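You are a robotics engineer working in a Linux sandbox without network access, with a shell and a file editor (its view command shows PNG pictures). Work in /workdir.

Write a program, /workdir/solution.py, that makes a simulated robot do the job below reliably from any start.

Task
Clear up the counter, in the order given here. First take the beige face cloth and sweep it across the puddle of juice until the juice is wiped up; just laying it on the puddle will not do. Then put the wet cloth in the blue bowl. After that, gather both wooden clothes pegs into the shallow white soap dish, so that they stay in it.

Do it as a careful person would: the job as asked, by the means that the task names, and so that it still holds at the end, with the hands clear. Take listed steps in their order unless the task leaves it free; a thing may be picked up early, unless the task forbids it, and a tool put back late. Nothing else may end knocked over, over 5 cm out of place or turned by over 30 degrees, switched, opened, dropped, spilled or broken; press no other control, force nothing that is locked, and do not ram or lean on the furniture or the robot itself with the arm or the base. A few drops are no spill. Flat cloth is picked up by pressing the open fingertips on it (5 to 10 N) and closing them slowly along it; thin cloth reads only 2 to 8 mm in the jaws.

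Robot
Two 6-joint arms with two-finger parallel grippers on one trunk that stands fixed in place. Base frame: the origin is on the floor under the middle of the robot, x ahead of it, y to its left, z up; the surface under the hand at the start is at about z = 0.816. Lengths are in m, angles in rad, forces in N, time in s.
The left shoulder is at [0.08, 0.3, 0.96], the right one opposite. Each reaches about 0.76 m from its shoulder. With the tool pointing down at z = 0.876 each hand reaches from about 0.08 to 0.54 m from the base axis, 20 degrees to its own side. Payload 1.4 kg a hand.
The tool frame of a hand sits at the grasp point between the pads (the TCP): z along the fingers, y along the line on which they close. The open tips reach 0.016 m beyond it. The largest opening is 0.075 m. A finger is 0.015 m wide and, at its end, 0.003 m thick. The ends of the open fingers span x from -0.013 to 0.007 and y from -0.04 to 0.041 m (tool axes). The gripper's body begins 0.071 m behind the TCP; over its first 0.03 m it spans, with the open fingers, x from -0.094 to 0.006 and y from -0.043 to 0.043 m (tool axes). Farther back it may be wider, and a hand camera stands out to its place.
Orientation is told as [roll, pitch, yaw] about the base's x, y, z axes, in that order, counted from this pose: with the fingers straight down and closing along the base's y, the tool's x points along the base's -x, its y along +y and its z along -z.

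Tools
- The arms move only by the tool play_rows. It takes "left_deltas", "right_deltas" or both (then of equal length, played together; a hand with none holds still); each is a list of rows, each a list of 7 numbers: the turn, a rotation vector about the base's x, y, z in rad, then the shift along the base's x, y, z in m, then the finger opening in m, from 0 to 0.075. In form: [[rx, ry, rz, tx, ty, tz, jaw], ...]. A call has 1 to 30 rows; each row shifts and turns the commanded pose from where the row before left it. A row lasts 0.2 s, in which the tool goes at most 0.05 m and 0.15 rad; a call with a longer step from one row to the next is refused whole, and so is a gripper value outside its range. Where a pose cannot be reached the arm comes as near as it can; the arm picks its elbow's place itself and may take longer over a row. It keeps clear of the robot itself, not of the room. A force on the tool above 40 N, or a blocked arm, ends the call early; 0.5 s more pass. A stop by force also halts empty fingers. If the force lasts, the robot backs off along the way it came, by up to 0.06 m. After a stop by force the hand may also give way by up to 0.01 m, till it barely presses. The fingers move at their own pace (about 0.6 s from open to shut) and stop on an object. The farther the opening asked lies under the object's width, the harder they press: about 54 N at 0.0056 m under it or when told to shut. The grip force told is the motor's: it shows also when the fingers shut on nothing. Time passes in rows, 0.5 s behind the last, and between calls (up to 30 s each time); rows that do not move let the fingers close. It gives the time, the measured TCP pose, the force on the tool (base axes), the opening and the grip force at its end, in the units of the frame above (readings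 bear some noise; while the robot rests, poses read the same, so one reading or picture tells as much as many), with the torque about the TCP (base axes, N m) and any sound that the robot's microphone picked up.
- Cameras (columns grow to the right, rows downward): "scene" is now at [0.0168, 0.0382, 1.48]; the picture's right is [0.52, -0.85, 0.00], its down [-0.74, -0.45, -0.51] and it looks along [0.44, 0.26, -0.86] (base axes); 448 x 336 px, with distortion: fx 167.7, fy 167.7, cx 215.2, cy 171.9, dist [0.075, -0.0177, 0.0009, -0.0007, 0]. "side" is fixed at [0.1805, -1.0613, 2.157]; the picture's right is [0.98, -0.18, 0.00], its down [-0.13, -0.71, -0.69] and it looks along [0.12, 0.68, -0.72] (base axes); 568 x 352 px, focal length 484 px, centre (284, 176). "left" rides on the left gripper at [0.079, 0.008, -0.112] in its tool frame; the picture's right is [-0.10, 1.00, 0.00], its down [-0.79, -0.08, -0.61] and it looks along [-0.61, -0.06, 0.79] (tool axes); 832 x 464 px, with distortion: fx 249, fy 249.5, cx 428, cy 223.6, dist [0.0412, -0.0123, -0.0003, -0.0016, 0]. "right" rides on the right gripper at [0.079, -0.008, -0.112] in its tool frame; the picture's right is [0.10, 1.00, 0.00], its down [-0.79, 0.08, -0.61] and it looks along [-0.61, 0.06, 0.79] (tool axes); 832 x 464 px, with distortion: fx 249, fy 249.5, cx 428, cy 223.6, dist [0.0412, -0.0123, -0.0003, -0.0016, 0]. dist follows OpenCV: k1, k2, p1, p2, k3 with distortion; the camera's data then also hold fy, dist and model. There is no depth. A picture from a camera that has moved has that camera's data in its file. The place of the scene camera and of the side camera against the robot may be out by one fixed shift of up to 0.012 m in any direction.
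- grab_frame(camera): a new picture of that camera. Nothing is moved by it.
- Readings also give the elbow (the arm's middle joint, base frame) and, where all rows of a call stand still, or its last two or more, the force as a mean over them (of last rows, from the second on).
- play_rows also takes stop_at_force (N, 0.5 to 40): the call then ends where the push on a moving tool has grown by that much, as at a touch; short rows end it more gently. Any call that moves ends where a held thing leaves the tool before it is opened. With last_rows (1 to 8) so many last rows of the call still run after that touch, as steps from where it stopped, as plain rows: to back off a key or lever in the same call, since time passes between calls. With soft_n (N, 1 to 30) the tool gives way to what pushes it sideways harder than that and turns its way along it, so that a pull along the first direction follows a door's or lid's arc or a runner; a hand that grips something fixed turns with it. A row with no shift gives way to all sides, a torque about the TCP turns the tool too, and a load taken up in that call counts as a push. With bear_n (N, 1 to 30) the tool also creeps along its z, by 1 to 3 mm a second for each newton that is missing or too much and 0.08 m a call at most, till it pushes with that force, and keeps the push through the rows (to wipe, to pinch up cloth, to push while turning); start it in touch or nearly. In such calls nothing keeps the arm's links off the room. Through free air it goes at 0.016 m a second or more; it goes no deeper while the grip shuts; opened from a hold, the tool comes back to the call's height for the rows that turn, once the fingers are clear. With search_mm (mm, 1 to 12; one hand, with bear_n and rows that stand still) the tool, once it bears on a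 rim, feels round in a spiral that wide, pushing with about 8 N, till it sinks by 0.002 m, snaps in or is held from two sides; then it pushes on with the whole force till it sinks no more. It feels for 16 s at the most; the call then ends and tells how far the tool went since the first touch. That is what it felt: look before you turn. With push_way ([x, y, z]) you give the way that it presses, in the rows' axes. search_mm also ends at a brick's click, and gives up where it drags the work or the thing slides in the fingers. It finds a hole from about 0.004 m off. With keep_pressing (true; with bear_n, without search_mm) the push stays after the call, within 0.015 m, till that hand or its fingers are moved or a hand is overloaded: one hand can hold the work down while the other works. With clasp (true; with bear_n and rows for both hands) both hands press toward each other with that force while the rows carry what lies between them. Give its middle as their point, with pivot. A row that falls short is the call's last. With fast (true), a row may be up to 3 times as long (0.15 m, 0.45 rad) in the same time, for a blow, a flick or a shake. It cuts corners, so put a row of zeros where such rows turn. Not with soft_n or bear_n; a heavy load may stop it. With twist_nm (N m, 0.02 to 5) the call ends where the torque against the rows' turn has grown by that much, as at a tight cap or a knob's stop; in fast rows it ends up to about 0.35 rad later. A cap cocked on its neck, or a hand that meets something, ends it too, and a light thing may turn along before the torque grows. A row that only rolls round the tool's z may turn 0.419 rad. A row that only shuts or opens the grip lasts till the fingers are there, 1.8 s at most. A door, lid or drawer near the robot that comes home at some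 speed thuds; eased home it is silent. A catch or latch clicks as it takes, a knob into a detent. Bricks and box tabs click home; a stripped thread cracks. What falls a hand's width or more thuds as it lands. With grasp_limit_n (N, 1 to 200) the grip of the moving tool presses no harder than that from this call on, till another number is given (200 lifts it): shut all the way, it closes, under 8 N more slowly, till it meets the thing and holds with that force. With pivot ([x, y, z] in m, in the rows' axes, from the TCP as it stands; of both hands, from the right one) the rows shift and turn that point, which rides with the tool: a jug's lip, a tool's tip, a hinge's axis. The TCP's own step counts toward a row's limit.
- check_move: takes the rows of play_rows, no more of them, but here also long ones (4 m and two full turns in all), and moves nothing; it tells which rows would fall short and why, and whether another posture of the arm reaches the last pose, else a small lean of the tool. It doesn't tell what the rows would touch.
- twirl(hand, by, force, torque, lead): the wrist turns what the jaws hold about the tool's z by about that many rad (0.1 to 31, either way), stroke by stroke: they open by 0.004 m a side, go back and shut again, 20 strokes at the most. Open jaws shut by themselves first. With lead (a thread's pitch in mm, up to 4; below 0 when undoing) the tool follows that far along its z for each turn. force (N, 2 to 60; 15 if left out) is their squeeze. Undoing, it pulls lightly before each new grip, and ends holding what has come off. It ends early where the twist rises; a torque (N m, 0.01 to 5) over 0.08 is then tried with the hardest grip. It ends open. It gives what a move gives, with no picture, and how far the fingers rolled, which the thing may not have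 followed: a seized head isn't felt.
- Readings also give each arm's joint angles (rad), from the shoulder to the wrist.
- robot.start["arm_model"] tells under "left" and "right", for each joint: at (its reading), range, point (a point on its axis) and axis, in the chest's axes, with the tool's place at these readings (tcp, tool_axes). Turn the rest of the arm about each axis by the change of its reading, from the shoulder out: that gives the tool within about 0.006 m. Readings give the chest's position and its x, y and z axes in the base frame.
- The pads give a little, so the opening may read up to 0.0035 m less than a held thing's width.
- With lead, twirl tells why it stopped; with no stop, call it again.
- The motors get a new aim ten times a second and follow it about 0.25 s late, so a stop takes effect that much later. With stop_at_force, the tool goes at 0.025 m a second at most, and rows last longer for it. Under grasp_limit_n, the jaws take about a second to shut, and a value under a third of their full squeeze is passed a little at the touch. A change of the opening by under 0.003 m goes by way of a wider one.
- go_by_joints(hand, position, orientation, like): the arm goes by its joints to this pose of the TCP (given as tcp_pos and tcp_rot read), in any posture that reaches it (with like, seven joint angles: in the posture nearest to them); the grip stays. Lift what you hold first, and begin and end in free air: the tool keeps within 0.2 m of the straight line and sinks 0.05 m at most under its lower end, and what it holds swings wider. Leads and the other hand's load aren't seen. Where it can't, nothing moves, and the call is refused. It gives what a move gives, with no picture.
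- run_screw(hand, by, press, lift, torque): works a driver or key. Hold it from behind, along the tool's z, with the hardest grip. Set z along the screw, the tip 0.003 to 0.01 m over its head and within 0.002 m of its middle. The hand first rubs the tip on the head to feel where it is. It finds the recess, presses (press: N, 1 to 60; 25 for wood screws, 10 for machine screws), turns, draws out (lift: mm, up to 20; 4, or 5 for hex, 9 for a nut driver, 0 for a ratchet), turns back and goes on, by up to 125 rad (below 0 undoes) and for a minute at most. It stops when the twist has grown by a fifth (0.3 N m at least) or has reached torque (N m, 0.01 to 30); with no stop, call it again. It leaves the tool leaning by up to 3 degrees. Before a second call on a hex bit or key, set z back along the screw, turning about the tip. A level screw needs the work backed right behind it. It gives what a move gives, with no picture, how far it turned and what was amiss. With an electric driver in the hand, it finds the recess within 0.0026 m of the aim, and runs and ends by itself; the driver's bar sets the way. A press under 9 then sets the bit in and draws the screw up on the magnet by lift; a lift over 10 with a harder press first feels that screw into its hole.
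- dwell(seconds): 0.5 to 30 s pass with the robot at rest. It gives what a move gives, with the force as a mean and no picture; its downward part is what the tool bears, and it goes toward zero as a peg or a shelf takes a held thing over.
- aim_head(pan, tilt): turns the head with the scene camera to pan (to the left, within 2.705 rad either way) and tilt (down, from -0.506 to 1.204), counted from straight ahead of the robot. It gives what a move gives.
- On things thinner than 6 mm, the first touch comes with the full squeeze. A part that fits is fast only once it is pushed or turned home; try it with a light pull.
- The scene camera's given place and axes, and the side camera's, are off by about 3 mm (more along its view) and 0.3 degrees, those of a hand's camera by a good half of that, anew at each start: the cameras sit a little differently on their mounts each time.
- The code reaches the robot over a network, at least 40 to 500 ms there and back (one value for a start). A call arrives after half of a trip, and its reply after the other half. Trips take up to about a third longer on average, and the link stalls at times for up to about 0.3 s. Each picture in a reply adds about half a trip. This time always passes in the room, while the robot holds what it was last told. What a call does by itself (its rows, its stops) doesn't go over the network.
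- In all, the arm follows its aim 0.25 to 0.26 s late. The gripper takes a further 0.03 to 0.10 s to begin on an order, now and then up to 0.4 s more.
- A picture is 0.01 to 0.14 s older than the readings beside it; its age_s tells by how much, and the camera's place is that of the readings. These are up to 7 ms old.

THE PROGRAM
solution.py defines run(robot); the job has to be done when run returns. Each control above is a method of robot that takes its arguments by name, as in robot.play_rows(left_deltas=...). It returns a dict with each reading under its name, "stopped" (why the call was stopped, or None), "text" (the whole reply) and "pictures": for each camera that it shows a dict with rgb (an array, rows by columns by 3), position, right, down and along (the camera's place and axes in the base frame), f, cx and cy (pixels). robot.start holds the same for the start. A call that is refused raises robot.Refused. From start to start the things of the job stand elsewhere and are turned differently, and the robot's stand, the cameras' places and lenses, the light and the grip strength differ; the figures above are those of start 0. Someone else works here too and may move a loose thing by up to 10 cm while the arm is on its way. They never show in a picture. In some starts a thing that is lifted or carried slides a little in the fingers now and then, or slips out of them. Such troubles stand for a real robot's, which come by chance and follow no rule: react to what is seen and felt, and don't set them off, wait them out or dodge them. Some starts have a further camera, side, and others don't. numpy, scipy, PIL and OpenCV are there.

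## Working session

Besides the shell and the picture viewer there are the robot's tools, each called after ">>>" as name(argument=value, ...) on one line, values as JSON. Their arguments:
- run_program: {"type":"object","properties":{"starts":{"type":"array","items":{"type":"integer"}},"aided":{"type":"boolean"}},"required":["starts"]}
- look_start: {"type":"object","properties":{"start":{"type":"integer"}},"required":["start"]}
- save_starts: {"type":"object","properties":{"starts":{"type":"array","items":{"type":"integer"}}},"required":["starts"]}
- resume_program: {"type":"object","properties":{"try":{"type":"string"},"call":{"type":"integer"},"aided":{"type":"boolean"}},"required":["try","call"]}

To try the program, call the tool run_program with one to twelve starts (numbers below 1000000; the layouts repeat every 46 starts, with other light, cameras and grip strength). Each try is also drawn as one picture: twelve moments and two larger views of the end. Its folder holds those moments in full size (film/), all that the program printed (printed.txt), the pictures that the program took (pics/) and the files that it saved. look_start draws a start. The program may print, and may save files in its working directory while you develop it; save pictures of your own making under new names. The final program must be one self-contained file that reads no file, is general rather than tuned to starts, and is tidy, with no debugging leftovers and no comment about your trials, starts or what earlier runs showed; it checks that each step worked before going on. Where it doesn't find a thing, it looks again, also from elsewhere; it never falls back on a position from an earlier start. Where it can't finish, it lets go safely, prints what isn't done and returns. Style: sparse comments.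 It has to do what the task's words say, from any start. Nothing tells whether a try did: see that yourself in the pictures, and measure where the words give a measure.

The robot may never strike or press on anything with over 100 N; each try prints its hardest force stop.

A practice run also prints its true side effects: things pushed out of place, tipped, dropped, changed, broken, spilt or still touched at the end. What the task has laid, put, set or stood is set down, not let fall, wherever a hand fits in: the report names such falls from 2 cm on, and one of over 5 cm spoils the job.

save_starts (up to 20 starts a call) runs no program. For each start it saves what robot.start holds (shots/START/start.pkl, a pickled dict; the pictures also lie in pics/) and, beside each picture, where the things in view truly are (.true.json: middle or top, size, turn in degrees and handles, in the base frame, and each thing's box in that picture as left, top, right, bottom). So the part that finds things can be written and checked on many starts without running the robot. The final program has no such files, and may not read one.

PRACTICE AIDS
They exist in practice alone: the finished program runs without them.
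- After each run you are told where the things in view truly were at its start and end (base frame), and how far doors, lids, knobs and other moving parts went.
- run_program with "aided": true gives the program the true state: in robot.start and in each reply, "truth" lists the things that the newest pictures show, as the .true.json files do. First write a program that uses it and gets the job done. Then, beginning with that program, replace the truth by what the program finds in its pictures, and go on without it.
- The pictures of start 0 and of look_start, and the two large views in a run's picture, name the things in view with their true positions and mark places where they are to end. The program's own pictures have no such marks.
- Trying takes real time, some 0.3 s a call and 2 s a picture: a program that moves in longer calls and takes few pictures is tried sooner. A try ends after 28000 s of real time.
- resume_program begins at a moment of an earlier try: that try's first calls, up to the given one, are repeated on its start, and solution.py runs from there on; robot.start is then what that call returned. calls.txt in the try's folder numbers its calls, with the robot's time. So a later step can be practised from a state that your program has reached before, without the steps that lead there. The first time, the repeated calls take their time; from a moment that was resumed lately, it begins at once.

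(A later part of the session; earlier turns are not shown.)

View /workdir/dev/a.png

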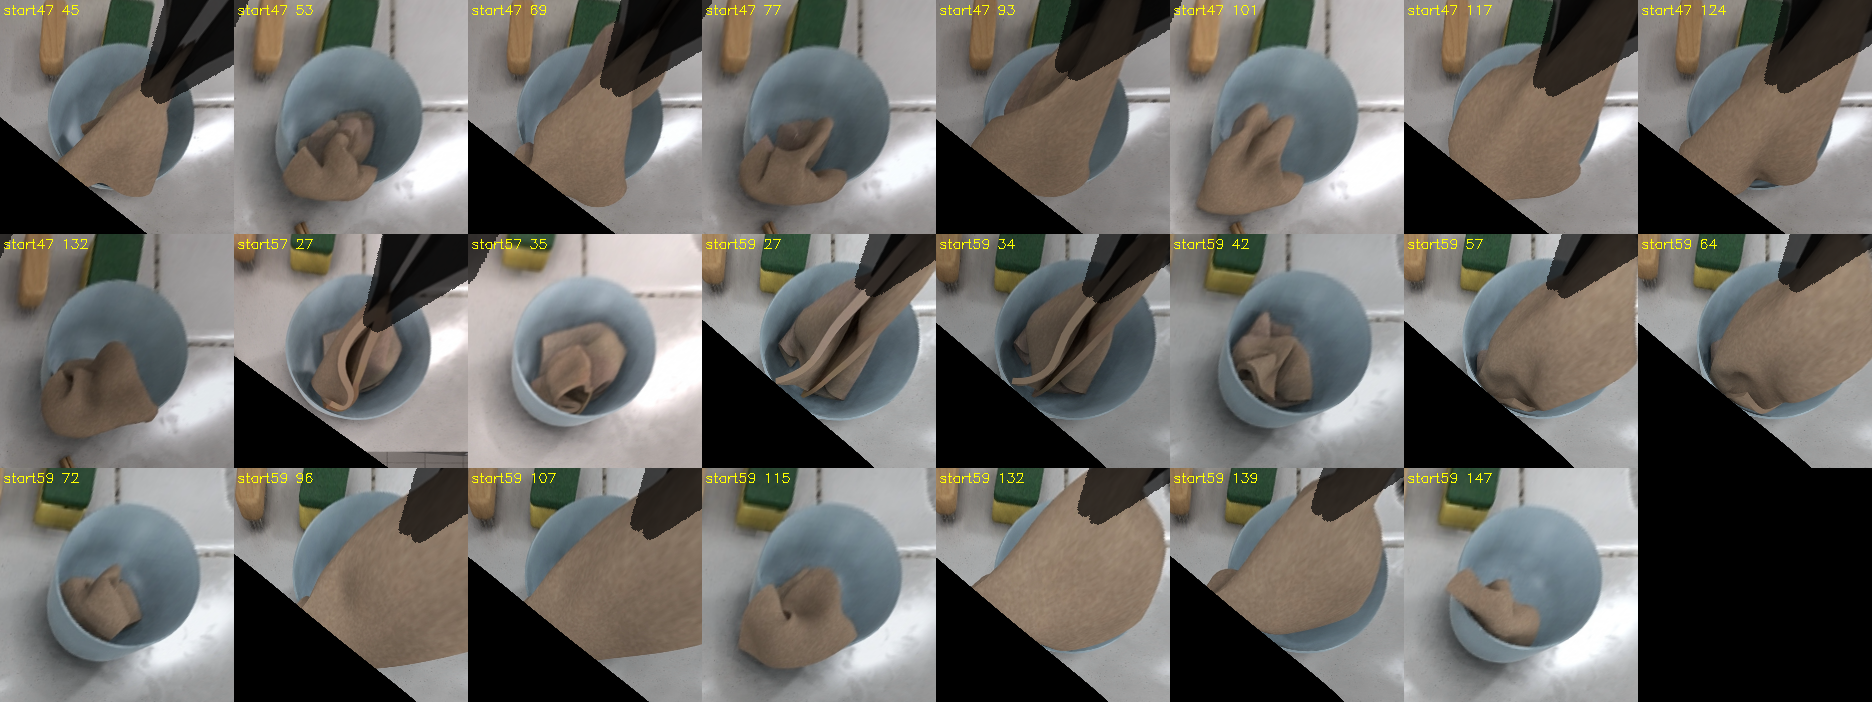

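```bash
cd /workdir; wc -l src/*.py; cat src/a_base.py
```

```text
  395 src/a_base.py
  186 src/b_find.py
  188 src/c_plan.py
  286 src/d_job.py
 1055 total
"""Wipe up the juice with the face cloth, put the cloth in the bowl, then the pegs in the soap dish.

The left arm does the work and its camera does the measuring. The wrist's angle error is
read off the room's straight edges, and things are found in plan views of the counter.
"""
from collections import namedtuple
from contextlib import suppress
from itertools import product

import cv2
import numpy as np
from scipy.spatial import cKDTree
from scipy.spatial.transform import Rotation

COUNTER = 0.816
TIP = 0.017
PEG_LENGTH, PEG_WIDTH, PEG_HEIGHT = 0.072, 0.012, 0.010
DISH_HALF, DISH_CORNER, DISH_HEIGHT = np.array([0.0625, 0.045]), 0.026, 0.024
BOWL_RADIUS, BOWL_HEIGHT = 0.084, 0.071
WORK_AREA = (0.28, 0.98, -0.32, 0.68)
PEG_AREA = (0.26, 0.76, -0.32, 0.68)
DOWN = np.diag([-1.0, 1.0, -1.0])
UP = np.array([0.0, 0.0, 1.0])
deg = np.radians
norm = np.linalg.norm


class Setback(Exception):
    pass


def turn(vector):
    return cv2.Rodrigues(np.array(vector, float))[0]


def turn_between(start, end):
    return Rotation.from_matrix(end @ start.T).as_rotvec()


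def heading(angle):
    return np.array([np.cos(angle), np.sin(angle)])


def at(xy, height):
    return np.array([xy[0], xy[1], COUNTER + height])


def attitude(yaw, lean=0.0, bank=0.0):
    """Tool rotation: the camera faces along yaw, lean swings the fingers that way, bank to the left."""
    return turn([0, 0, yaw]) @ turn([bank, 0, 0]) @ turn([0, -lean, 0]) @ DOWN


def hand_parts(opening):
    """Corner points of the two fingers and of the palm, in the tool frame."""
    half = opening / 2
    sections = [(0.016, -0.013, 0.003), (-0.035, -0.036, 0.016), (-0.071, -0.094, 0.023)]
    finger = np.array([(x, half + y, z) for z, back, thick in sections
                       for x in (back, 0.007) for y in (0, thick)])
    palm = np.array(list(product((-0.094, 0.006), (-0.044, 0.044), (-0.071, -0.101))))
    return finger, finger * [1, -1, 1], palm


class Arm:
    """Kinematics with narrowed joint ranges: a nearly straight elbow makes the readings unreliable."""

    def __init__(self, model, chest):
        limits = np.array(model["range"])
        self.joints = np.flatnonzero(limits[:, 1] > limits[:, 0])
        self.rest = np.array(model["at"])[self.joints]
        self.points = np.array(model["point"])[self.joints] + chest
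        axes = np.array(model["axis"])[self.joints]
        self.axes = axes / norm(axes, axis=1)[:, None]
        self.tcp = np.array(model["tcp"]) + chest
        self.rot = Rotation.from_matrix(np.array(model["tool_axes"]).T).as_matrix()
        self.low = limits[self.joints, 0] + [0.1, 0.1, 0.65, 0.1, 0.1, 0.1]
        self.high = limits[self.joints, 1] - 0.1

    def forward(self, q):
        rot, shift, points, axes = np.eye(3), np.zeros(3), [], []
        for point, axis, angle in zip(self.points, self.axes, q - self.rest):
            points.append(rot @ point + shift)
            axes.append(rot @ axis)
            rot = rot @ turn(axis * angle)
            shift = points[-1] - rot @ point
        return rot @ self.tcp + shift, rot @ self.rot, np.array(points), np.array(axes)

    def solve(self, pos, rot, guess=None):
        q, last = self.rest if guess is None else guess, np.inf
        for count in range(25):
            now, now_rot, points, axes = self.forward(q)
            error = np.r_[pos - now, 0.3 * turn_between(now_rot, rot)]
            if norm(error) < 3e-4:
                return q
            if count > 5 and norm(error) > 0.95 * last:
                break
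            last = norm(error)
            jacobian = np.c_[np.cross(axes, now - points), 0.3 * axes].T
            step = np.linalg.solve(jacobian.T @ jacobian + 2e-5 * np.eye(6), jacobian.T @ error)
            q = np.clip(q + step / max(1.0, np.abs(step).max() / 0.5), self.low, self.high)
        return None

    def bearing(self, pos):
        return np.arctan2(pos[1] - self.points[0, 1], pos[0] - self.points[0, 0])


class Camera:
    def __init__(self, picture):
        self.rgb = np.ascontiguousarray(picture["rgb"], np.uint8)
        self.position = np.array(picture["position"], float)
        self.axes = np.array([picture[key] for key in ("right", "down", "along")], float)
        self.focal = np.array([picture["f"], picture.get("fy", picture["f"])])
        self.centre = np.array([picture["cx"], picture["cy"]])
        self.dist = np.array(picture.get("dist", np.zeros(5)), float)

    def project(self, points):
        local = (np.asarray(points) - self.position) @ self.axes.T
        flat = local[..., :2] / np.maximum(local[..., 2:], 1e-3)
        x, y = flat[..., 0], flat[..., 1]
        k1, k2, p1, p2, k3 = self.dist
        r2 = np.minimum(x * x + y * y, 4.0)
        radial = 1 + r2 * (k1 + r2 * (k2 + r2 * k3))
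        bent = np.stack([x * radial + 2 * p1 * x * y + p2 * (r2 + 2 * x * x),
                         y * radial + p1 * (r2 + 2 * y * y) + 2 * p2 * x * y], -1)
        return np.clip(bent * self.focal + self.centre, -5000, 5000)

    def rays(self, pixels):
        matrix = np.diag([*self.focal, 1.0])
        matrix[:2, 2] = self.centre
        flat = cv2.undistortPoints(np.array(pixels, float).reshape(-1, 1, 2), matrix, self.dist)
        return np.c_[flat.reshape(-1, 2), np.ones(len(flat))] @ self.axes

    def outline(self, points):
        mask = np.zeros(self.rgb.shape[:2], np.uint8)
        cv2.fillConvexPoly(mask, cv2.convexHull(self.project(points).round().astype(np.int32)), 1)
        return mask > 0

    def edge_planes(self, hidden):
        """Normals of the planes through the camera and each straight edge, and the edges' lengths."""
        grey = cv2.cvtColor(self.rgb, cv2.COLOR_RGB2GRAY)
        grey = np.clip(grey * (192 / max(np.median(grey), 40)) - 50, 0, 255).astype(np.uint8)
        lines = cv2.createLineSegmentDetector(cv2.LSD_REFINE_STD, 0.8, 0.6, 1.0).detect(grey)[0]
        if lines is None:
            return np.zeros((0, 3)), np.zeros(0)
        lines = lines.reshape(-1, 2, 2)
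        length = norm(lines[:, 0] - lines[:, 1], axis=1)
        column, row = np.clip(lines.mean(1), 0, np.array(grey.shape[::-1]) - 1).astype(int).T
        keep = (length > 18) & ~hidden[row, column]
        normals = np.cross(self.rays(lines[:, 0]), self.rays(lines[:, 1]))[keep]
        return normals / norm(normals, axis=1)[:, None], np.minimum(length[keep], 150)


class WristError:
    """Offsets of the three wrist joints that make the room's edges run along the base axes."""

    def __init__(self):
        self.offsets = np.zeros(3)
        self.samples = []

    def add(self, normals, weights, wrist_axes):
        self.samples = self.samples[:3] + self.samples[3:][-8:] + [(normals, weights, wrist_axes)]
        if len(self.samples) <= 3:
            grid = np.array(list(product(deg(np.arange(-9.0, 9.1)), repeat=3)))
            score = np.zeros(len(grid))
            for normals, weights, axes in self.samples:
                turns = Rotation.from_rotvec(grid @ axes).as_matrix().astype(np.float32)
                miss = np.abs(turns @ normals.T.astype(np.float32)).min(1)
                score += np.exp(-0.5 * (miss / 0.012) ** 2) @ weights
            self.offsets = grid[np.argmax(score * np.exp(-0.5 * (norm(grid, axis=1) / 0.25) ** 2))]
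        for spread in (0.012, 0.009, 0.007, 0.007):
            matrix, gradient = np.eye(3), np.zeros(3)
            for normals, weights, axes in self.samples:
                turned = normals @ turn(self.offsets @ axes).T
                nearest = np.eye(3)[np.abs(turned).argmin(1)]
                miss = (turned * nearest).sum(1)
                jacobian = np.cross(turned, nearest) @ axes.T
                weighted = jacobian.T * weights * np.exp(-0.5 * (miss / spread) ** 2)
                matrix += weighted @ jacobian
                gradient += weighted @ miss
            self.offsets = self.offsets - np.linalg.solve(matrix, gradient)

    def rotation(self, wrist_axes):
        return turn(self.offsets @ wrist_axes)


def disc(size):
    size = int(size) | 1
    return cv2.getStructuringElement(cv2.MORPH_ELLIPSE, (size, size))


def morph(mask, operation, size):
    return cv2.morphologyEx(mask.astype(np.uint8), operation, disc(size)) > 0


def grow(mask, size):
    return morph(mask, cv2.MORPH_DILATE, size)


def blobs(mask, least):
    count, labels, stats, _ = cv2.connectedComponentsWithStats(mask.astype(np.uint8))
    order = sorted(range(1, count), key=lambda label: -stats[label, cv2.CC_STAT_AREA])
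    return [labels == label for label in order if stats[label, cv2.CC_STAT_AREA] >= least]


def depth_inside(mask):
    return cv2.distanceTransform(np.pad(mask, 1).astype(np.uint8), cv2.DIST_L2, 5)[1:-1, 1:-1]


class View:
    """A picture as log brightness, warmth (red over blue) and yellowness, with the hand masked out."""

    def __init__(self, camera, hidden, cast=None):
        self.camera, self.hidden = camera, hidden
        red, green, blue = np.log(cv2.GaussianBlur(camera.rgb.astype(np.float32), (0, 0), 0.6) + 8).transpose(2, 0, 1)
        self.layers = np.dstack([(red + green + blue) / 3, red - blue, green - (red + blue) / 2, ~hidden])
        if cast is None:
            plan = self.plan(0, cell=0.004)
            bright = plan.seen & (plan.light >= np.median(plan.light[plan.seen]))
            cast = np.median(plan.warm[bright]), np.median(plan.yellow[bright])
        self.cast = cast
        self.layers[..., 1:3] -= cast

    def plan(self, height, area=WORK_AREA, cell=0.002):
        return Plan(self, height, area, cell)

    def raised(self, xy, height):
        """Where the line of sight to a point of the counter passes that height."""
        eye = self.camera.position
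        return xy + (eye[:2] - xy) * height / (eye[2] - COUNTER)


class Plan:
    """A view resampled on a level plane: rows run along x, columns along y."""

    def __init__(self, view, height, area, cell):
        self.cell = cell
        self.xs, self.ys = np.arange(area[0], area[1], cell), np.arange(area[2], area[3], cell)
        self.xy = np.dstack(np.meshgrid(self.xs, self.ys, indexing="ij"))
        points = np.dstack([self.xy, np.full(self.xy.shape[:2], COUNTER + height)])
        self.pixels = view.camera.project(points).astype(np.float32)
        self.light, self.warm, self.yellow, seen = self.sample(view.layers).transpose(2, 0, 1).copy()
        self.seen = seen > 0.99

    def sample(self, image):
        return cv2.remap(image.astype(np.float32), self.pixels, None, cv2.INTER_LINEAR)

    def cells(self, length):
        return max(1, round(length / self.cell))

    def blobs(self, mask, area):
        return blobs(mask, area / self.cell ** 2)


def around(xy, reach):
    return xy[0] - reach, xy[0] + reach, xy[1] - reach, xy[1] + reach


class Hand:
    """Moves the left hand in true poses and takes its pictures."""

    def __init__(self, robot):
        self.robot, self.reading = robot, robot.start
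        self.arm = Arm(robot.start["arm_model"]["left"], np.array(robot.start["chest position"]))
        self.error = WristError()
        self.target, self.target_rot = self.pos, self.read_rot
        self.jaw = float(np.clip(self.opening, 0, 0.075))
        self.cast = None

    @property
    def pos(self):
        return np.array(self.reading["left_tcp_pos"], float)

    @property
    def read_rot(self):
        return Rotation.from_euler("xyz", self.reading["left_tcp_rot"]).as_matrix() @ DOWN

    @property
    def fix(self):
        return self.error.rotation(self.wrist_axes)

    @property
    def wrist_axes(self):
        return self.arm.forward(np.array(self.reading["left_joint angles"])[self.arm.joints])[3][3:]

    @property
    def goal(self):
        return self.target, self.fix @ self.target_rot

    @property
    def opening(self):
        return self.reading["left_opening"]

    def aim(self, pos, rot):
        """The rotation to ask for so that the tool truly has rot, or None where it is out of reach."""
        asked = self.fix.T @ rot
        q = self.arm.solve(pos, asked)
        if q is not None:
            asked = self.error.rotation(self.arm.forward(q)[3][3:]).T @ rot
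            q = self.arm.solve(pos, asked, q)
        return None if q is None else asked

    def reaches(self, pos, rot):
        return self.aim(pos, rot) is not None

    def leaned(self, pos, rot):
        """Rot, leaned away from the shoulder as little as it takes to reach pos."""
        side = np.r_[heading(self.arm.bearing(pos) - np.pi / 2), 0]
        for coarse in range(0, 97, 8):
            if self.reaches(pos, turn(side * deg(coarse)) @ rot):
                options = (turn(side * deg(fine)) @ rot for fine in range(max(coarse - 6, 0), coarse + 1, 2))
                return next(option for option in options if self.reaches(pos, option))
        raise Setback("a place is out of reach")

    def posture(self, pos, rot):
        """The tool's tilt and yaw against the line from the shoulder, which blend within the wrist's range."""
        local = turn(-self.arm.bearing(pos) * UP) @ rot @ DOWN
        axis = np.cross(UP, local[:, 2])
        tilt = axis / max(norm(axis), 1e-9) * np.arctan2(norm(axis), local[2, 2])
        spin = turn(-tilt) @ local
        return tilt + np.arctan2(spin[1, 0], spin[0, 0]) * UP

    def rotation(self, pos, posture):
        return turn(self.arm.bearing(pos) * UP) @ turn(posture * (1 - UP)) @ turn(posture * UP) @ DOWN

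    def course(self, poses, step):
        """Close-set poses on straight lines through the given ones, leaned wherever the reach calls for it."""
        course, (start, start_rot) = [], self.goal
        for end, end_rot in poses:
            first, last = self.posture(start, start_rot), self.posture(end, end_rot)
            count = int(max(norm(end - start) / step, norm(last - first) / 0.11) + 0.999)
            for part in np.linspace(0, 1, count + 1)[1:]:
                pos = start + part * (end - start)
                course.append((pos, self.leaned(pos, self.rotation(pos, first + part * (last - first)))))
            start, start_rot = end, end_rot
        return course

    def play(self, rows):
        for first in range(0, len(rows), 30):
            part = [[float(value) for value in row] for row in rows[first:first + 30]]
            self.reading = self.robot.play_rows(left_deltas=part)
            self.jaw = part[-1][6]
            for row in part:
                self.target, self.target_rot = self.target + row[3:6], turn(row[:3]) @ self.target_rot
            short = "out of reach" in self.reading["text"] or norm(self.target - self.pos) > 0.06
            if self.reading["stopped"] or short:
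                self.target, self.target_rot = self.pos, self.read_rot
                raise Setback(f"a move was cut short ({self.reading['stopped'] or 'the arm fell behind'})")

    def follow(self, course, jaw=None):
        pos, asked, rows = self.target, self.target_rot, []
        for point, rot in course:
            wanted = self.aim(point, rot)
            delta = np.r_[turn_between(asked, wanted), point - pos]
            pieces = int(norm(delta[:3]) / 0.14) + 1
            rows += [[*delta / pieces, self.jaw if jaw is None else jaw]] * pieces
            pos, asked = point, wanted
        self.play(rows)

    def move(self, *poses, step=0.015):
        self.follow(self.course(poses, step))

    def shift(self, offset, step=0.01):
        count = int(norm(offset) / step) + 1
        self.play([[0, 0, 0, *np.array(offset) / count, self.jaw]] * count)

    def settle(self, pos, tolerance=0.003):
        """Take up what the soft joints leave between the tool and pos."""
        for _ in range(3):
            if norm(pos - self.pos) > tolerance:
                self.shift(np.clip(pos - self.pos, -0.012, 0.012))

    def press(self, depth, give):
        """Go down by depth, and on until the tips bear: the force shows it, or the soft arm trails by give."""
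        self.shift(-depth * UP, 0.006)
        for _ in range(3):
            if self.pos[2] - self.target[2] < give and self.reading["left_wrist_force"][2] < 4.5:
                self.shift(-0.006 * UP)

    def set_jaw(self, *openings):
        self.play([[0] * 6 + [opening] for opening in openings])

    def view(self, picture):
        camera = Camera(picture)
        hidden = np.zeros(camera.rgb.shape[:2], bool)
        barrel = np.array(list(product((-0.075, -0.013), (-0.031, 0.031), (-0.09, -0.16))))
        for part in (*hand_parts(self.opening), barrel):
            hidden |= camera.outline(self.pos + part @ self.read_rot.T)
        hidden = grow(hidden, 13)
        self.error.add(*camera.edge_planes(hidden), self.wrist_axes)
        fix = self.fix
        camera.position = self.pos + fix @ (camera.position - self.pos)
        camera.axes = camera.axes @ fix.T
        return View(camera, hidden, self.cast)

    def look(self):
        return self.view(self.robot.grab_frame(camera="left")["pictures"]["left"])
```

```bash
cd /workdir; cat src/b_find.py
```

```text
Peg = namedtuple("Peg", "xy angle")
Dish = namedtuple("Dish", "xy angle score")
Bowl = namedtuple("Bowl", "xy score")
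Cloth = namedtuple("Cloth", "plan mask")


def dish_distance(points, angle, middle=0):
    """Signed distance from the dish's rim, negative inside."""
    offset = points - middle
    local = np.stack([offset @ heading(angle), offset @ heading(angle + np.pi / 2)], -1)
    excess = np.abs(local) - DISH_HALF + DISH_CORNER
    return norm(np.maximum(excess, 0), axis=-1) + np.minimum(excess.max(-1), 0) - DISH_CORNER


def kernel_grid(reach, cell):
    steps = np.arange(-round(reach / cell), round(reach / cell) + 1) * cell
    return np.dstack(np.meshgrid(steps, steps, indexing="ij"))


def match(image, kernel):
    return cv2.filter2D(image.astype(np.float32), -1, kernel.astype(np.float32), borderType=cv2.BORDER_CONSTANT)


def peak(plan, score):
    index = np.unravel_index(np.argmax(score), score.shape)
    return plan.xy[index], float(score[index])


def tinted(plan, least):
    """Where the plan is brown or orange, as cloth, juice and wood are."""
    return plan.seen & (plan.warm > least) & (plan.yellow < 0.06 + 0.1 * plan.warm)


def find_dish(view, area=WORK_AREA):
    plan = view.plan(DISH_HEIGHT, area)
    smooth = cv2.GaussianBlur(plan.light, (0, 0), 0.7)
    slope = np.gradient(smooth, axis=0) + 1j * np.gradient(smooth, axis=1)
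    usable = ~grow(~plan.seen | (plan.warm > 0.12) | (plan.warm < -0.12), 5)
    edges = usable * slope ** 2 / (np.abs(slope) ** 2 + 0.02 ** 2)
    offsets, best = kernel_grid(0.08, plan.cell), Dish(None, 0, 0)
    for angle in deg(np.arange(0, 180, 4)):
        distance = dish_distance(offsets, angle)
        normal = np.gradient(distance, axis=0) + 1j * np.gradient(distance, axis=1)
        band = np.exp(-0.5 * ((distance + 0.002) / 0.002) ** 2)
        band /= band.sum()
        kernel = band * np.exp(2j * np.angle(normal))
        fit = match(edges.real, kernel.real) + match(edges.imag, kernel.imag)
        xy, score = peak(plan, fit / (0.4 + 0.6 * match(usable, band)))
        best = max(best, Dish(xy, angle, score), key=lambda dish: dish.score)
    return best if best.score > 0.6 else None


def find_bowl(view):
    plan = view.plan(BOWL_HEIGHT)
    blue = morph(plan.seen & (plan.warm < -0.11) & (plan.yellow < 0.12), cv2.MORPH_OPEN, 3)
    other = plan.seen & ~blue & (plan.warm < 0.1)
    beyond = norm(kernel_grid(BOWL_RADIUS + 0.01, plan.cell), axis=2) - BOWL_RADIUS
    inner, outer = (ring / ring.sum() for ring in (np.abs(beyond + 0.004) <= 0.004, np.abs(beyond - 0.004) < 0.004))
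    fit = match(blue * 1.0 - other, inner) - match(blue, outer)
    xy, score = peak(plan, fit / (0.5 + 0.5 * match(blue | other, inner)))
    return Bowl(xy, score) if score > 0.33 else None


def peg_distance(points, peg):
    offset = points - peg.xy
    along = np.clip(offset @ heading(peg.angle), -PEG_LENGTH / 2, PEG_LENGTH / 2)
    return norm(offset - along[..., None] * heading(peg.angle), axis=-1) - PEG_WIDTH / 2


def apart(peg, others):
    return all(peg_distance(peg.xy, other) > 0.006 for other in others)


def fit_pair(points):
    """The two pegs that between them cover the points, if any do."""
    pegs = [Peg(xy, angle) for xy in points[::len(points) // 110] for angle in deg(np.arange(0, 180, 6))]
    gaps = np.array([peg_distance(points[::4], peg) for peg in pegs])
    cover = np.clip(0.75 - gaps / 0.012, 0, 1).astype(np.float32)
    union = cover.sum(1)[:, None] + cover.sum(1) - cover @ cover.T
    first, second = np.unravel_index(np.argmax(union), union.shape)
    return [pegs[first], pegs[second]] if np.mean(gaps[[first, second]].min(0) < 0.006) > 0.85 else []


def find_pegs(view, dish, area=PEG_AREA):
    """Single pegs anywhere; a patch of wood is taken for two only in the dish or where it is forked."""
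    plan = view.plan(PEG_HEIGHT / 2, area, 0.001)
    wood = morph(tinted(plan, 0.24), cv2.MORPH_CLOSE, 9)
    in_dish = dish_distance(plan.xy, dish.angle, dish.xy) < 0.01 if dish else np.zeros_like(wood)
    wood &= in_dish | ~grow(morph(wood, cv2.MORPH_OPEN, 33), 5)
    pegs = []
    for blob in plan.blobs(wood, 4e-4):
        if np.std(plan.light[blob]) < 0.11 or np.median(plan.warm[blob]) < 0.31 or not plan.seen[grow(blob, 5)].all():
            continue
        points = plan.xy[blob]
        across, along = np.linalg.eigh(np.cov(points.T))[1].T
        low, high = np.percentile(points @ np.c_[along, across], [0.5, 99.5], axis=0)
        length, width = high - low
        size = len(points) * plan.cell ** 2
        forked = size < 0.75 * cv2.contourArea(cv2.convexHull(points.astype(np.float32)))
        if abs(length - PEG_LENGTH) < 0.014 and width < 0.027 and size < 0.00175:
            middle = along * (low[0] + high[0]) / 2 + across * (points @ across).mean()
            pegs.append(Peg(middle, np.arctan2(along[1], along[0])))
        elif 0.0014 < size < 0.0045 and length > PEG_LENGTH - 0.014 and (forked or in_dish[blob].mean() > 0.6):
            pegs += fit_pair(points)
    return pegs


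def find_puddle(view):
    """Points that cover the roundest patch of juice colour."""
    plan = view.plan(0)
    juice = morph(tinted(plan, 0.33), cv2.MORPH_CLOSE, 5)
    for blob in plan.blobs(morph(juice, cv2.MORPH_OPEN, plan.cells(0.024)), 0.002):
        narrow, wide = np.sqrt(np.linalg.eigvalsh(np.cov(plan.xy[blob].T)))
        if 0.013 < narrow and wide < 2 * narrow and np.std(plan.light[blob]) < 0.16 and plan.seen[grow(blob, 5)].all():
            return plan.xy[juice & grow(blob, 7)]
    return None


def find_wall(view):
    """The y of the shaded line where the counter meets the wall on the left."""
    plan = view.plan(0, (0.4, 0.65, 0.3, 0.75))
    dip = cv2.GaussianBlur(plan.light, (0, 0), 8) - cv2.GaussianBlur(plan.light, (0, 0), 1.5)
    profile = np.median(np.where(grow(~plan.seen, 21), 0, dip), axis=0)
    return plan.ys[np.argmax(profile)] if profile.max() > 0.07 else None


def find_cloth(view, height=0.003, area=WORK_AREA):
    """The plan and, in it, the largest broad patch of beige."""
    plan = view.plan(height, area)
    beige = tinted(plan, 0.12) & (plan.light < np.percentile(plan.light[plan.seen], 80) - 0.12)
    for blob in plan.blobs(morph(morph(beige, cv2.MORPH_CLOSE, 3), cv2.MORPH_OPEN, plan.cells(0.03)), 0.003):
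        if np.percentile(plan.warm[blob], 40) < 0.42:
            return Cloth(plan, blob)
    return None


def still_lies(before, now, spot):
    """Whether a second sight of the cloth has its outline around the spot where the first had it."""
    both = (norm(now.plan.xy - spot, axis=2) < 0.09) & before.plan.seen & now.plan.seen
    return (before.mask & now.mask & both).sum() > 0.7 * ((before.mask | now.mask) & both).sum()


def find_juice(view, puddle, held=None):
    """Points near the puddle's place that still show juice, and the share of that place in sight."""
    plan = view.plan(0, around(puddle.mean(0), 0.2))
    gap = cKDTree(puddle).query(plan.xy)[0]
    clear = plan.seen if held is None else plan.seen & ~grow(plan.sample(held) > 0, 5)
    juice, nearby = np.zeros_like(clear), clear & (gap < 0.1)
    if nearby.any():
        light, warm = np.median(plan.light[nearby]), np.percentile(plan.warm[nearby], 40)
        for blob in plan.blobs(morph(clear & tinted(plan, warm + 0.09), cv2.MORPH_OPEN, 3), 0):
            solid = np.percentile(plan.light[blob], 10) < light - 0.57 and np.std(plan.light[blob]) > 0.14
            if not solid and gap[blob].min() < 0.04:
                juice |= blob & (gap < 0.06)
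    return plan.xy[juice], clear[gap < 0.025].mean()


def find_held(view, pos):
    """The pixels of what hangs from the fingertips."""
    beige = morph((view.layers[..., 1] > 0.08) & ~view.hidden, cv2.MORPH_OPEN, 5)
    column = view.camera.outline(pos + list(product((-0.025, 0.025), (-0.025, 0.025), (0, -0.1))))
    return np.any([blob for blob in blobs(beige, 200) if blob[column].any()] + [np.zeros_like(column)], axis=0)


def sideways_hang(view, pos, yaw):
    """How far to one side of the fingers the middle of the cloth hangs."""
    plan, side = view.plan(pos[2] - COUNTER - 0.12, around(pos, 0.15)), heading(yaw + np.pi / 2)
    across = (plan.xy[plan.sample(find_held(view, pos)) > 0.5] - pos[:2]) @ side
    return side * np.clip(np.percentile(across, [2, 98]).mean() if len(across) else 0, -0.02, 0.02)


def find_stowed(view, bowl):
    """Points of the cloth in or over the bowl, at the height of its rim."""
    plan = view.plan(BOWL_HEIGHT, around(bowl.xy, 0.2))
    inner = norm(plan.xy - bowl.xy, axis=2) < BOWL_RADIUS - 0.015
    beige = morph(tinted(plan, 0.08), cv2.MORPH_OPEN, 5)
    return plan.xy[np.any([blob for blob in plan.blobs(beige, 3e-4) if blob[inner].any()] + [inner & False], axis=0)]


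def find_clutter(view):
    """Points of the counter that coloured or dark things cover."""
    plan = view.plan(0, cell=0.005)
    odd = (np.abs(plan.warm) > 0.3) | (np.abs(plan.yellow) > 0.12)
    return plan.xy[morph(odd & plan.seen, cv2.MORPH_OPEN, plan.cells(0.025))]
```

```bash
cd /workdir; cat src/c_plan.py
```

```text
def lattice(*spans):
    return np.array(list(product(*(np.linspace(low, high, int((high - low) / 0.016) + 2) for low, high in spans))))


BODY = np.r_[lattice((-0.094, 0.006), (-0.044, 0.044), (-0.101, -0.071)),
             lattice((0.06, 0.097), (-0.012, 0.028), (-0.135, -0.097)),
             lattice((-0.085, 0.0), (-0.045, 0.045), (-0.2, -0.17))]
PAD = np.array([-0.003, 0.0, 0.012])


def finger_points(opening):
    corners = np.stack(hand_parts(opening)[:2]).reshape(2, 3, 4, 3)
    steps = np.linspace(0, 1, 5)[:, None, None, None, None]
    return (corners[:, :-1] * (1 - steps) + corners[:, 1:] * steps).reshape(-1, 3)


def tips_at(xy, height, rot, opening=0.0):
    """Where the TCP is when the pads are over xy and the lowest fingertip is at that height."""
    return at(xy - (rot @ PAD)[:2], height - (finger_points(opening) @ rot[2]).min())


class Room:
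    """What is known of the counter; pegs are the loose ones, laid those in the dish."""

    def __init__(self):
        self.wall = self.dish = self.bowl = self.cloth = self.puddle = None
        self.pegs, self.laid, self.clutter = [], [], np.zeros((0, 2))

    def shift_dish(self, dish):
        swing = (dish.angle - self.dish.angle + np.pi / 2) % np.pi - np.pi / 2
        self.laid = [Peg(dish.xy + turn(swing * UP)[:2, :2] @ (peg.xy - self.dish.xy), peg.angle + swing)
                     for peg in self.laid]
        self.dish = dish

    def sort_pegs(self, view, dish):
        """The pegs that the view shows loose, and those that it shows within the dish's rim."""
        loose, laid = [], []
        for peg in find_pegs(view, dish):
            ends = view.raised(peg.xy + np.outer([-0.48, 0.48], PEG_LENGTH * heading(peg.angle)), DISH_HEIGHT - 0.005)
            if dish and dish_distance(ends, dish.angle, dish.xy).max() < 0.002:
                laid.append(Peg(view.raised(peg.xy, 0.01), peg.angle))
            elif not self.bowl or norm(view.raised(peg.xy, BOWL_HEIGHT) - self.bowl.xy) > BOWL_RADIUS:
                loose.append(peg)
        return loose, laid

    def clearance(self, pos, rot, opening, dish=True, pegs=()):
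        body = pos + BODY @ rot.T
        points = np.r_[body, pos + finger_points(opening) @ rot.T]
        flat, height = points[:, :2], points[:, 2] - COUNTER
        gaps = [(self.wall or np.inf) - flat[:, 1], body[:, 2] - COUNTER]
        gaps += [np.maximum(peg_distance(flat, peg) + 0.004, height - PEG_HEIGHT) for peg in pegs]
        if self.bowl:
            gaps.append(np.maximum(norm(flat - self.bowl.xy, axis=1) - BOWL_RADIUS, height - BOWL_HEIGHT - 0.01))
        if self.dish and dish:
            gaps.append(np.maximum(dish_distance(flat, self.dish.angle, self.dish.xy), height - DISH_HEIGHT))
        return min(gap.min() for gap in gaps)


def plan_route(hand, room, pos, rot, height, step):
    """Up, across and down, by the lowest and straightest way that keeps clear of the wall and the bowl."""
    here, here_rot = hand.goal
    first, last = hand.posture(here, here_rot), hand.posture(pos, rot)
    best = (-np.inf, None)
    for lift, inset in product((0, 0.04, 0.08), (0, 0.16)):
        start, end = (np.r_[point[:2], max(point[2], COUNTER + height + lift)] for point in (here, pos))
        limit = [np.inf, (room.wall or np.inf) - inset, np.inf]
        way = [(start, first), (np.minimum(start, limit), first), (np.minimum(end, limit), last), (end, last), (pos, last)]
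        try:
            course = hand.course([(point, hand.rotation(point, posture)) for point, posture in way], step)
        except Setback:
            continue
        gaps = np.array([room.clearance(*pose, hand.jaw, dish=False) for pose in [hand.goal, *course]])
        ends = np.array([min(norm(point[:2] - here[:2]), norm(point[:2] - pos[:2])) for point, _ in [hand.goal, *course]])
        spare = (gaps - np.minimum(min(gaps[0], gaps[-1], 0.012) - 0.002 + 0.4 * ends, 0.035)).min()
        if spare > best[0]:
            best = spare, course
        if spare >= 0:
            break
    if best[0] < -0.025:
        raise Setback("there is no clear way for the hand")
    return best[1]


def plan_pinch(hand, room, cloth):
    """A place for the fingertips a little inside the middle of the cloth's near edge, and the tool's rotation."""
    plan, mask = cloth
    points = plan.xy[mask]
    flat = len(points) * plan.cell ** 2 > 0.028
    wish = (points.min(0) + points.max(0)) / 2 - [0.085 * flat, 0]
    depth = depth_inside(mask | ~plan.seen & grow(mask, plan.cells(0.06)))[::4, ::4] * plan.cell
    usable = mask[::4, ::4] & (depth > 0.012)
    spots = plan.xy[::4, ::4][usable]
    costs = norm(spots - wish, axis=1) + 3 * np.maximum(0.03 - depth[usable], 0)
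    leans = (30, 34, 38, 42, 46, 20, 10) if flat else (10, 20, 30, 38, 44)
    for spot in spots[np.argsort(costs)][:150]:
        for twist, lean in product((0, -20, 20), leans):
            rot = attitude(hand.arm.bearing(spot) + deg(twist), deg(lean))
            pos = tips_at(spot, 0.003, rot)
            if room.clearance(pos, rot, 0.06) > 0.008 and hand.reaches(pos + 0.015 * UP, rot):
                return spot, rot
    raise Setback("the cloth is out of reach")


def plan_stroke(hand, room, juice):
    """Start, end and tool rotation of a stroke over the juice that keeps the trailing cloth off other things."""
    trail = lattice((0, 1), (-0.065, 0.065))[::3]
    clutter = cKDTree(np.r_[room.clutter, [[9, 9]]])
    options = []
    for yaw, slant in product(deg(np.arange(-40, 71, 10)), (0, -0.012, 0.012)):
        back, side = heading(yaw), heading(yaw + np.pi / 2)
        line = side * (np.mean(np.percentile(juice @ side, [3, 97])) + slant)
        start = line + back * ((juice @ back).max() + 0.02)
        end = line + back * ((juice @ back).min() - 0.03)
        swept = end + trail[:, :1] * (start + 0.12 * back - end) + trail[:, 1:] * side
        cost = 3 * np.mean(dish_distance(swept, room.dish.angle, room.dish.xy) < 0)
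        cost += 3 * np.mean(norm(swept - room.bowl.xy, axis=1) < BOWL_RADIUS)
        cost += 3 * np.mean(swept[:, 1] > room.wall) + 2 * np.mean(clutter.query(swept)[0] < 0.008)
        for peg in room.pegs:
            cost += 3 * np.mean(peg_distance(swept, peg) < 0.006)
            cost += 6 * max(0, 0.015 - peg_distance(np.linspace(start, end, 20), peg).min())
        options.append((cost + 0.04 * abs(yaw) + 3 * abs(slant), yaw, start, end))
    for _, yaw, start, end in sorted(options, key=lambda option: option[0]):
        for lean, bank in product((28, 36, 18), (0, -12, 12)):
            rot = attitude(yaw, deg(lean), deg(bank))
            places = [tips_at(xy, 0.004, rot) for xy in np.linspace(start, end, 5)]
            if all(room.clearance(pos, rot, 0.005) > 0.008 and hand.reaches(pos, rot) for pos in places):
                return start, end, rot
    raise Setback("no stroke over the juice is in reach")


def plan_drop(hand, room, hold):
    """Cost, place and tool rotation for laying a peg in the dish; hold is the grip's rotation at no yaw."""
    dish = room.dish
    offsets = kernel_grid(0.024, 0.004).reshape(-1, 2)
    spots = dish.xy + offsets
    outline = np.r_[BODY, finger_points(0.024)] - PAD
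    options = []
    bearing = hand.arm.bearing(dish.xy)
    for yaw in bearing + deg(np.arange(-102, 103, 6)):
        spine = spots[:, None] + np.outer(np.linspace(-0.5, 0.5, 7), PEG_LENGTH * heading(yaw))
        inset = -dish_distance(spine, dish.angle, dish.xy).max(1)
        if room.laid:
            gap = np.min([peg_distance(spine, peg).min(1) for peg in room.laid], axis=0) - PEG_WIDTH / 2
        else:
            gap = np.abs(offsets @ heading(yaw + np.pi / 2)) + 0.004
        cost = 3000 * np.maximum(0.022 - inset, 0) + 2500 * np.maximum(0.016 - gap, 0) + 200 * norm(offsets, axis=1)
        for lean, bank in product((0, -7, 7, 14), (0, -8, 8, -16, 16, -24, 24)):
            rot = turn(yaw * UP) @ turn([deg(bank), 0, 0]) @ turn([0, -deg(lean), 0]) @ hold
            free = (spots[:, 1] + (outline @ rot[1]).max() < room.wall - 0.012) & (inset > 0.005)
            if free.any():
                best = np.argmin(np.where(free, cost, np.inf))
                options.append((cost[best] + 1.5 * abs(lean) + 0.6 * abs(bank) + 2 * abs(yaw - bearing), spots[best], rot))
    for cost, spot, rot in sorted(options, key=lambda option: option[0]):
        pos = tips_at(spot, 0.01, rot)
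        if room.clearance(pos, rot, 0.024, dish=False) > 0.008 and hand.reaches(pos + 0.03 * UP, rot):
            return cost, spot, rot
    return None


def plan_grip(hand, room, peg):
    """Yaw, rotation at no yaw and opening for taking the peg so that it can then be laid in the dish."""
    others = [other for other in room.pegs + room.laid if other is not peg]
    bearing = hand.arm.bearing(peg.xy)
    on_dish = dish_distance(peg.xy, room.dish.angle, room.dish.xy) < 0.012
    options = []
    for flip, twist, lean, bank, opening in product((0, 180), (0, -12, 12, -24, 24), (0, 10, 20, 30, -10),
                                                    (0, -8, 8, -16, 16, -24, 24), (0.04, 0.026)):
        swing = (peg.angle + deg(flip + twist) - bearing + np.pi) % (2 * np.pi) - np.pi
        cost = 1.2 * abs(twist) + 0.3 * abs(lean) + 1.2 * abs(bank) + 3 * abs(swing) + 1000 * (0.04 - opening)
        if abs(swing) < deg(106):
            options.append((cost, bearing + swing, lean, bank, opening))
    drops, best = {}, (np.inf, None)
    for cost, yaw, lean, bank, opening in sorted(options):
        if cost >= best[0]:
            break
        hold = attitude(0, deg(lean), deg(bank))
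        rot = turn(yaw * UP) @ hold
        pos = tips_at(peg.xy, 0, rot, opening)
        if room.clearance(pos, rot, opening, not on_dish, others) > 0.006 and hand.reaches(pos + 0.03 * UP, rot):
            if (lean, bank) not in drops:
                drops[lean, bank] = plan_drop(hand, room, hold)
            if drops[lean, bank] and cost + drops[lean, bank][0] < best[0]:
                best = cost + drops[lean, bank][0], (yaw, hold, opening)
    if best[1] is None:
        raise Setback("a peg can't be gripped where it lies")
    return best[1]
```

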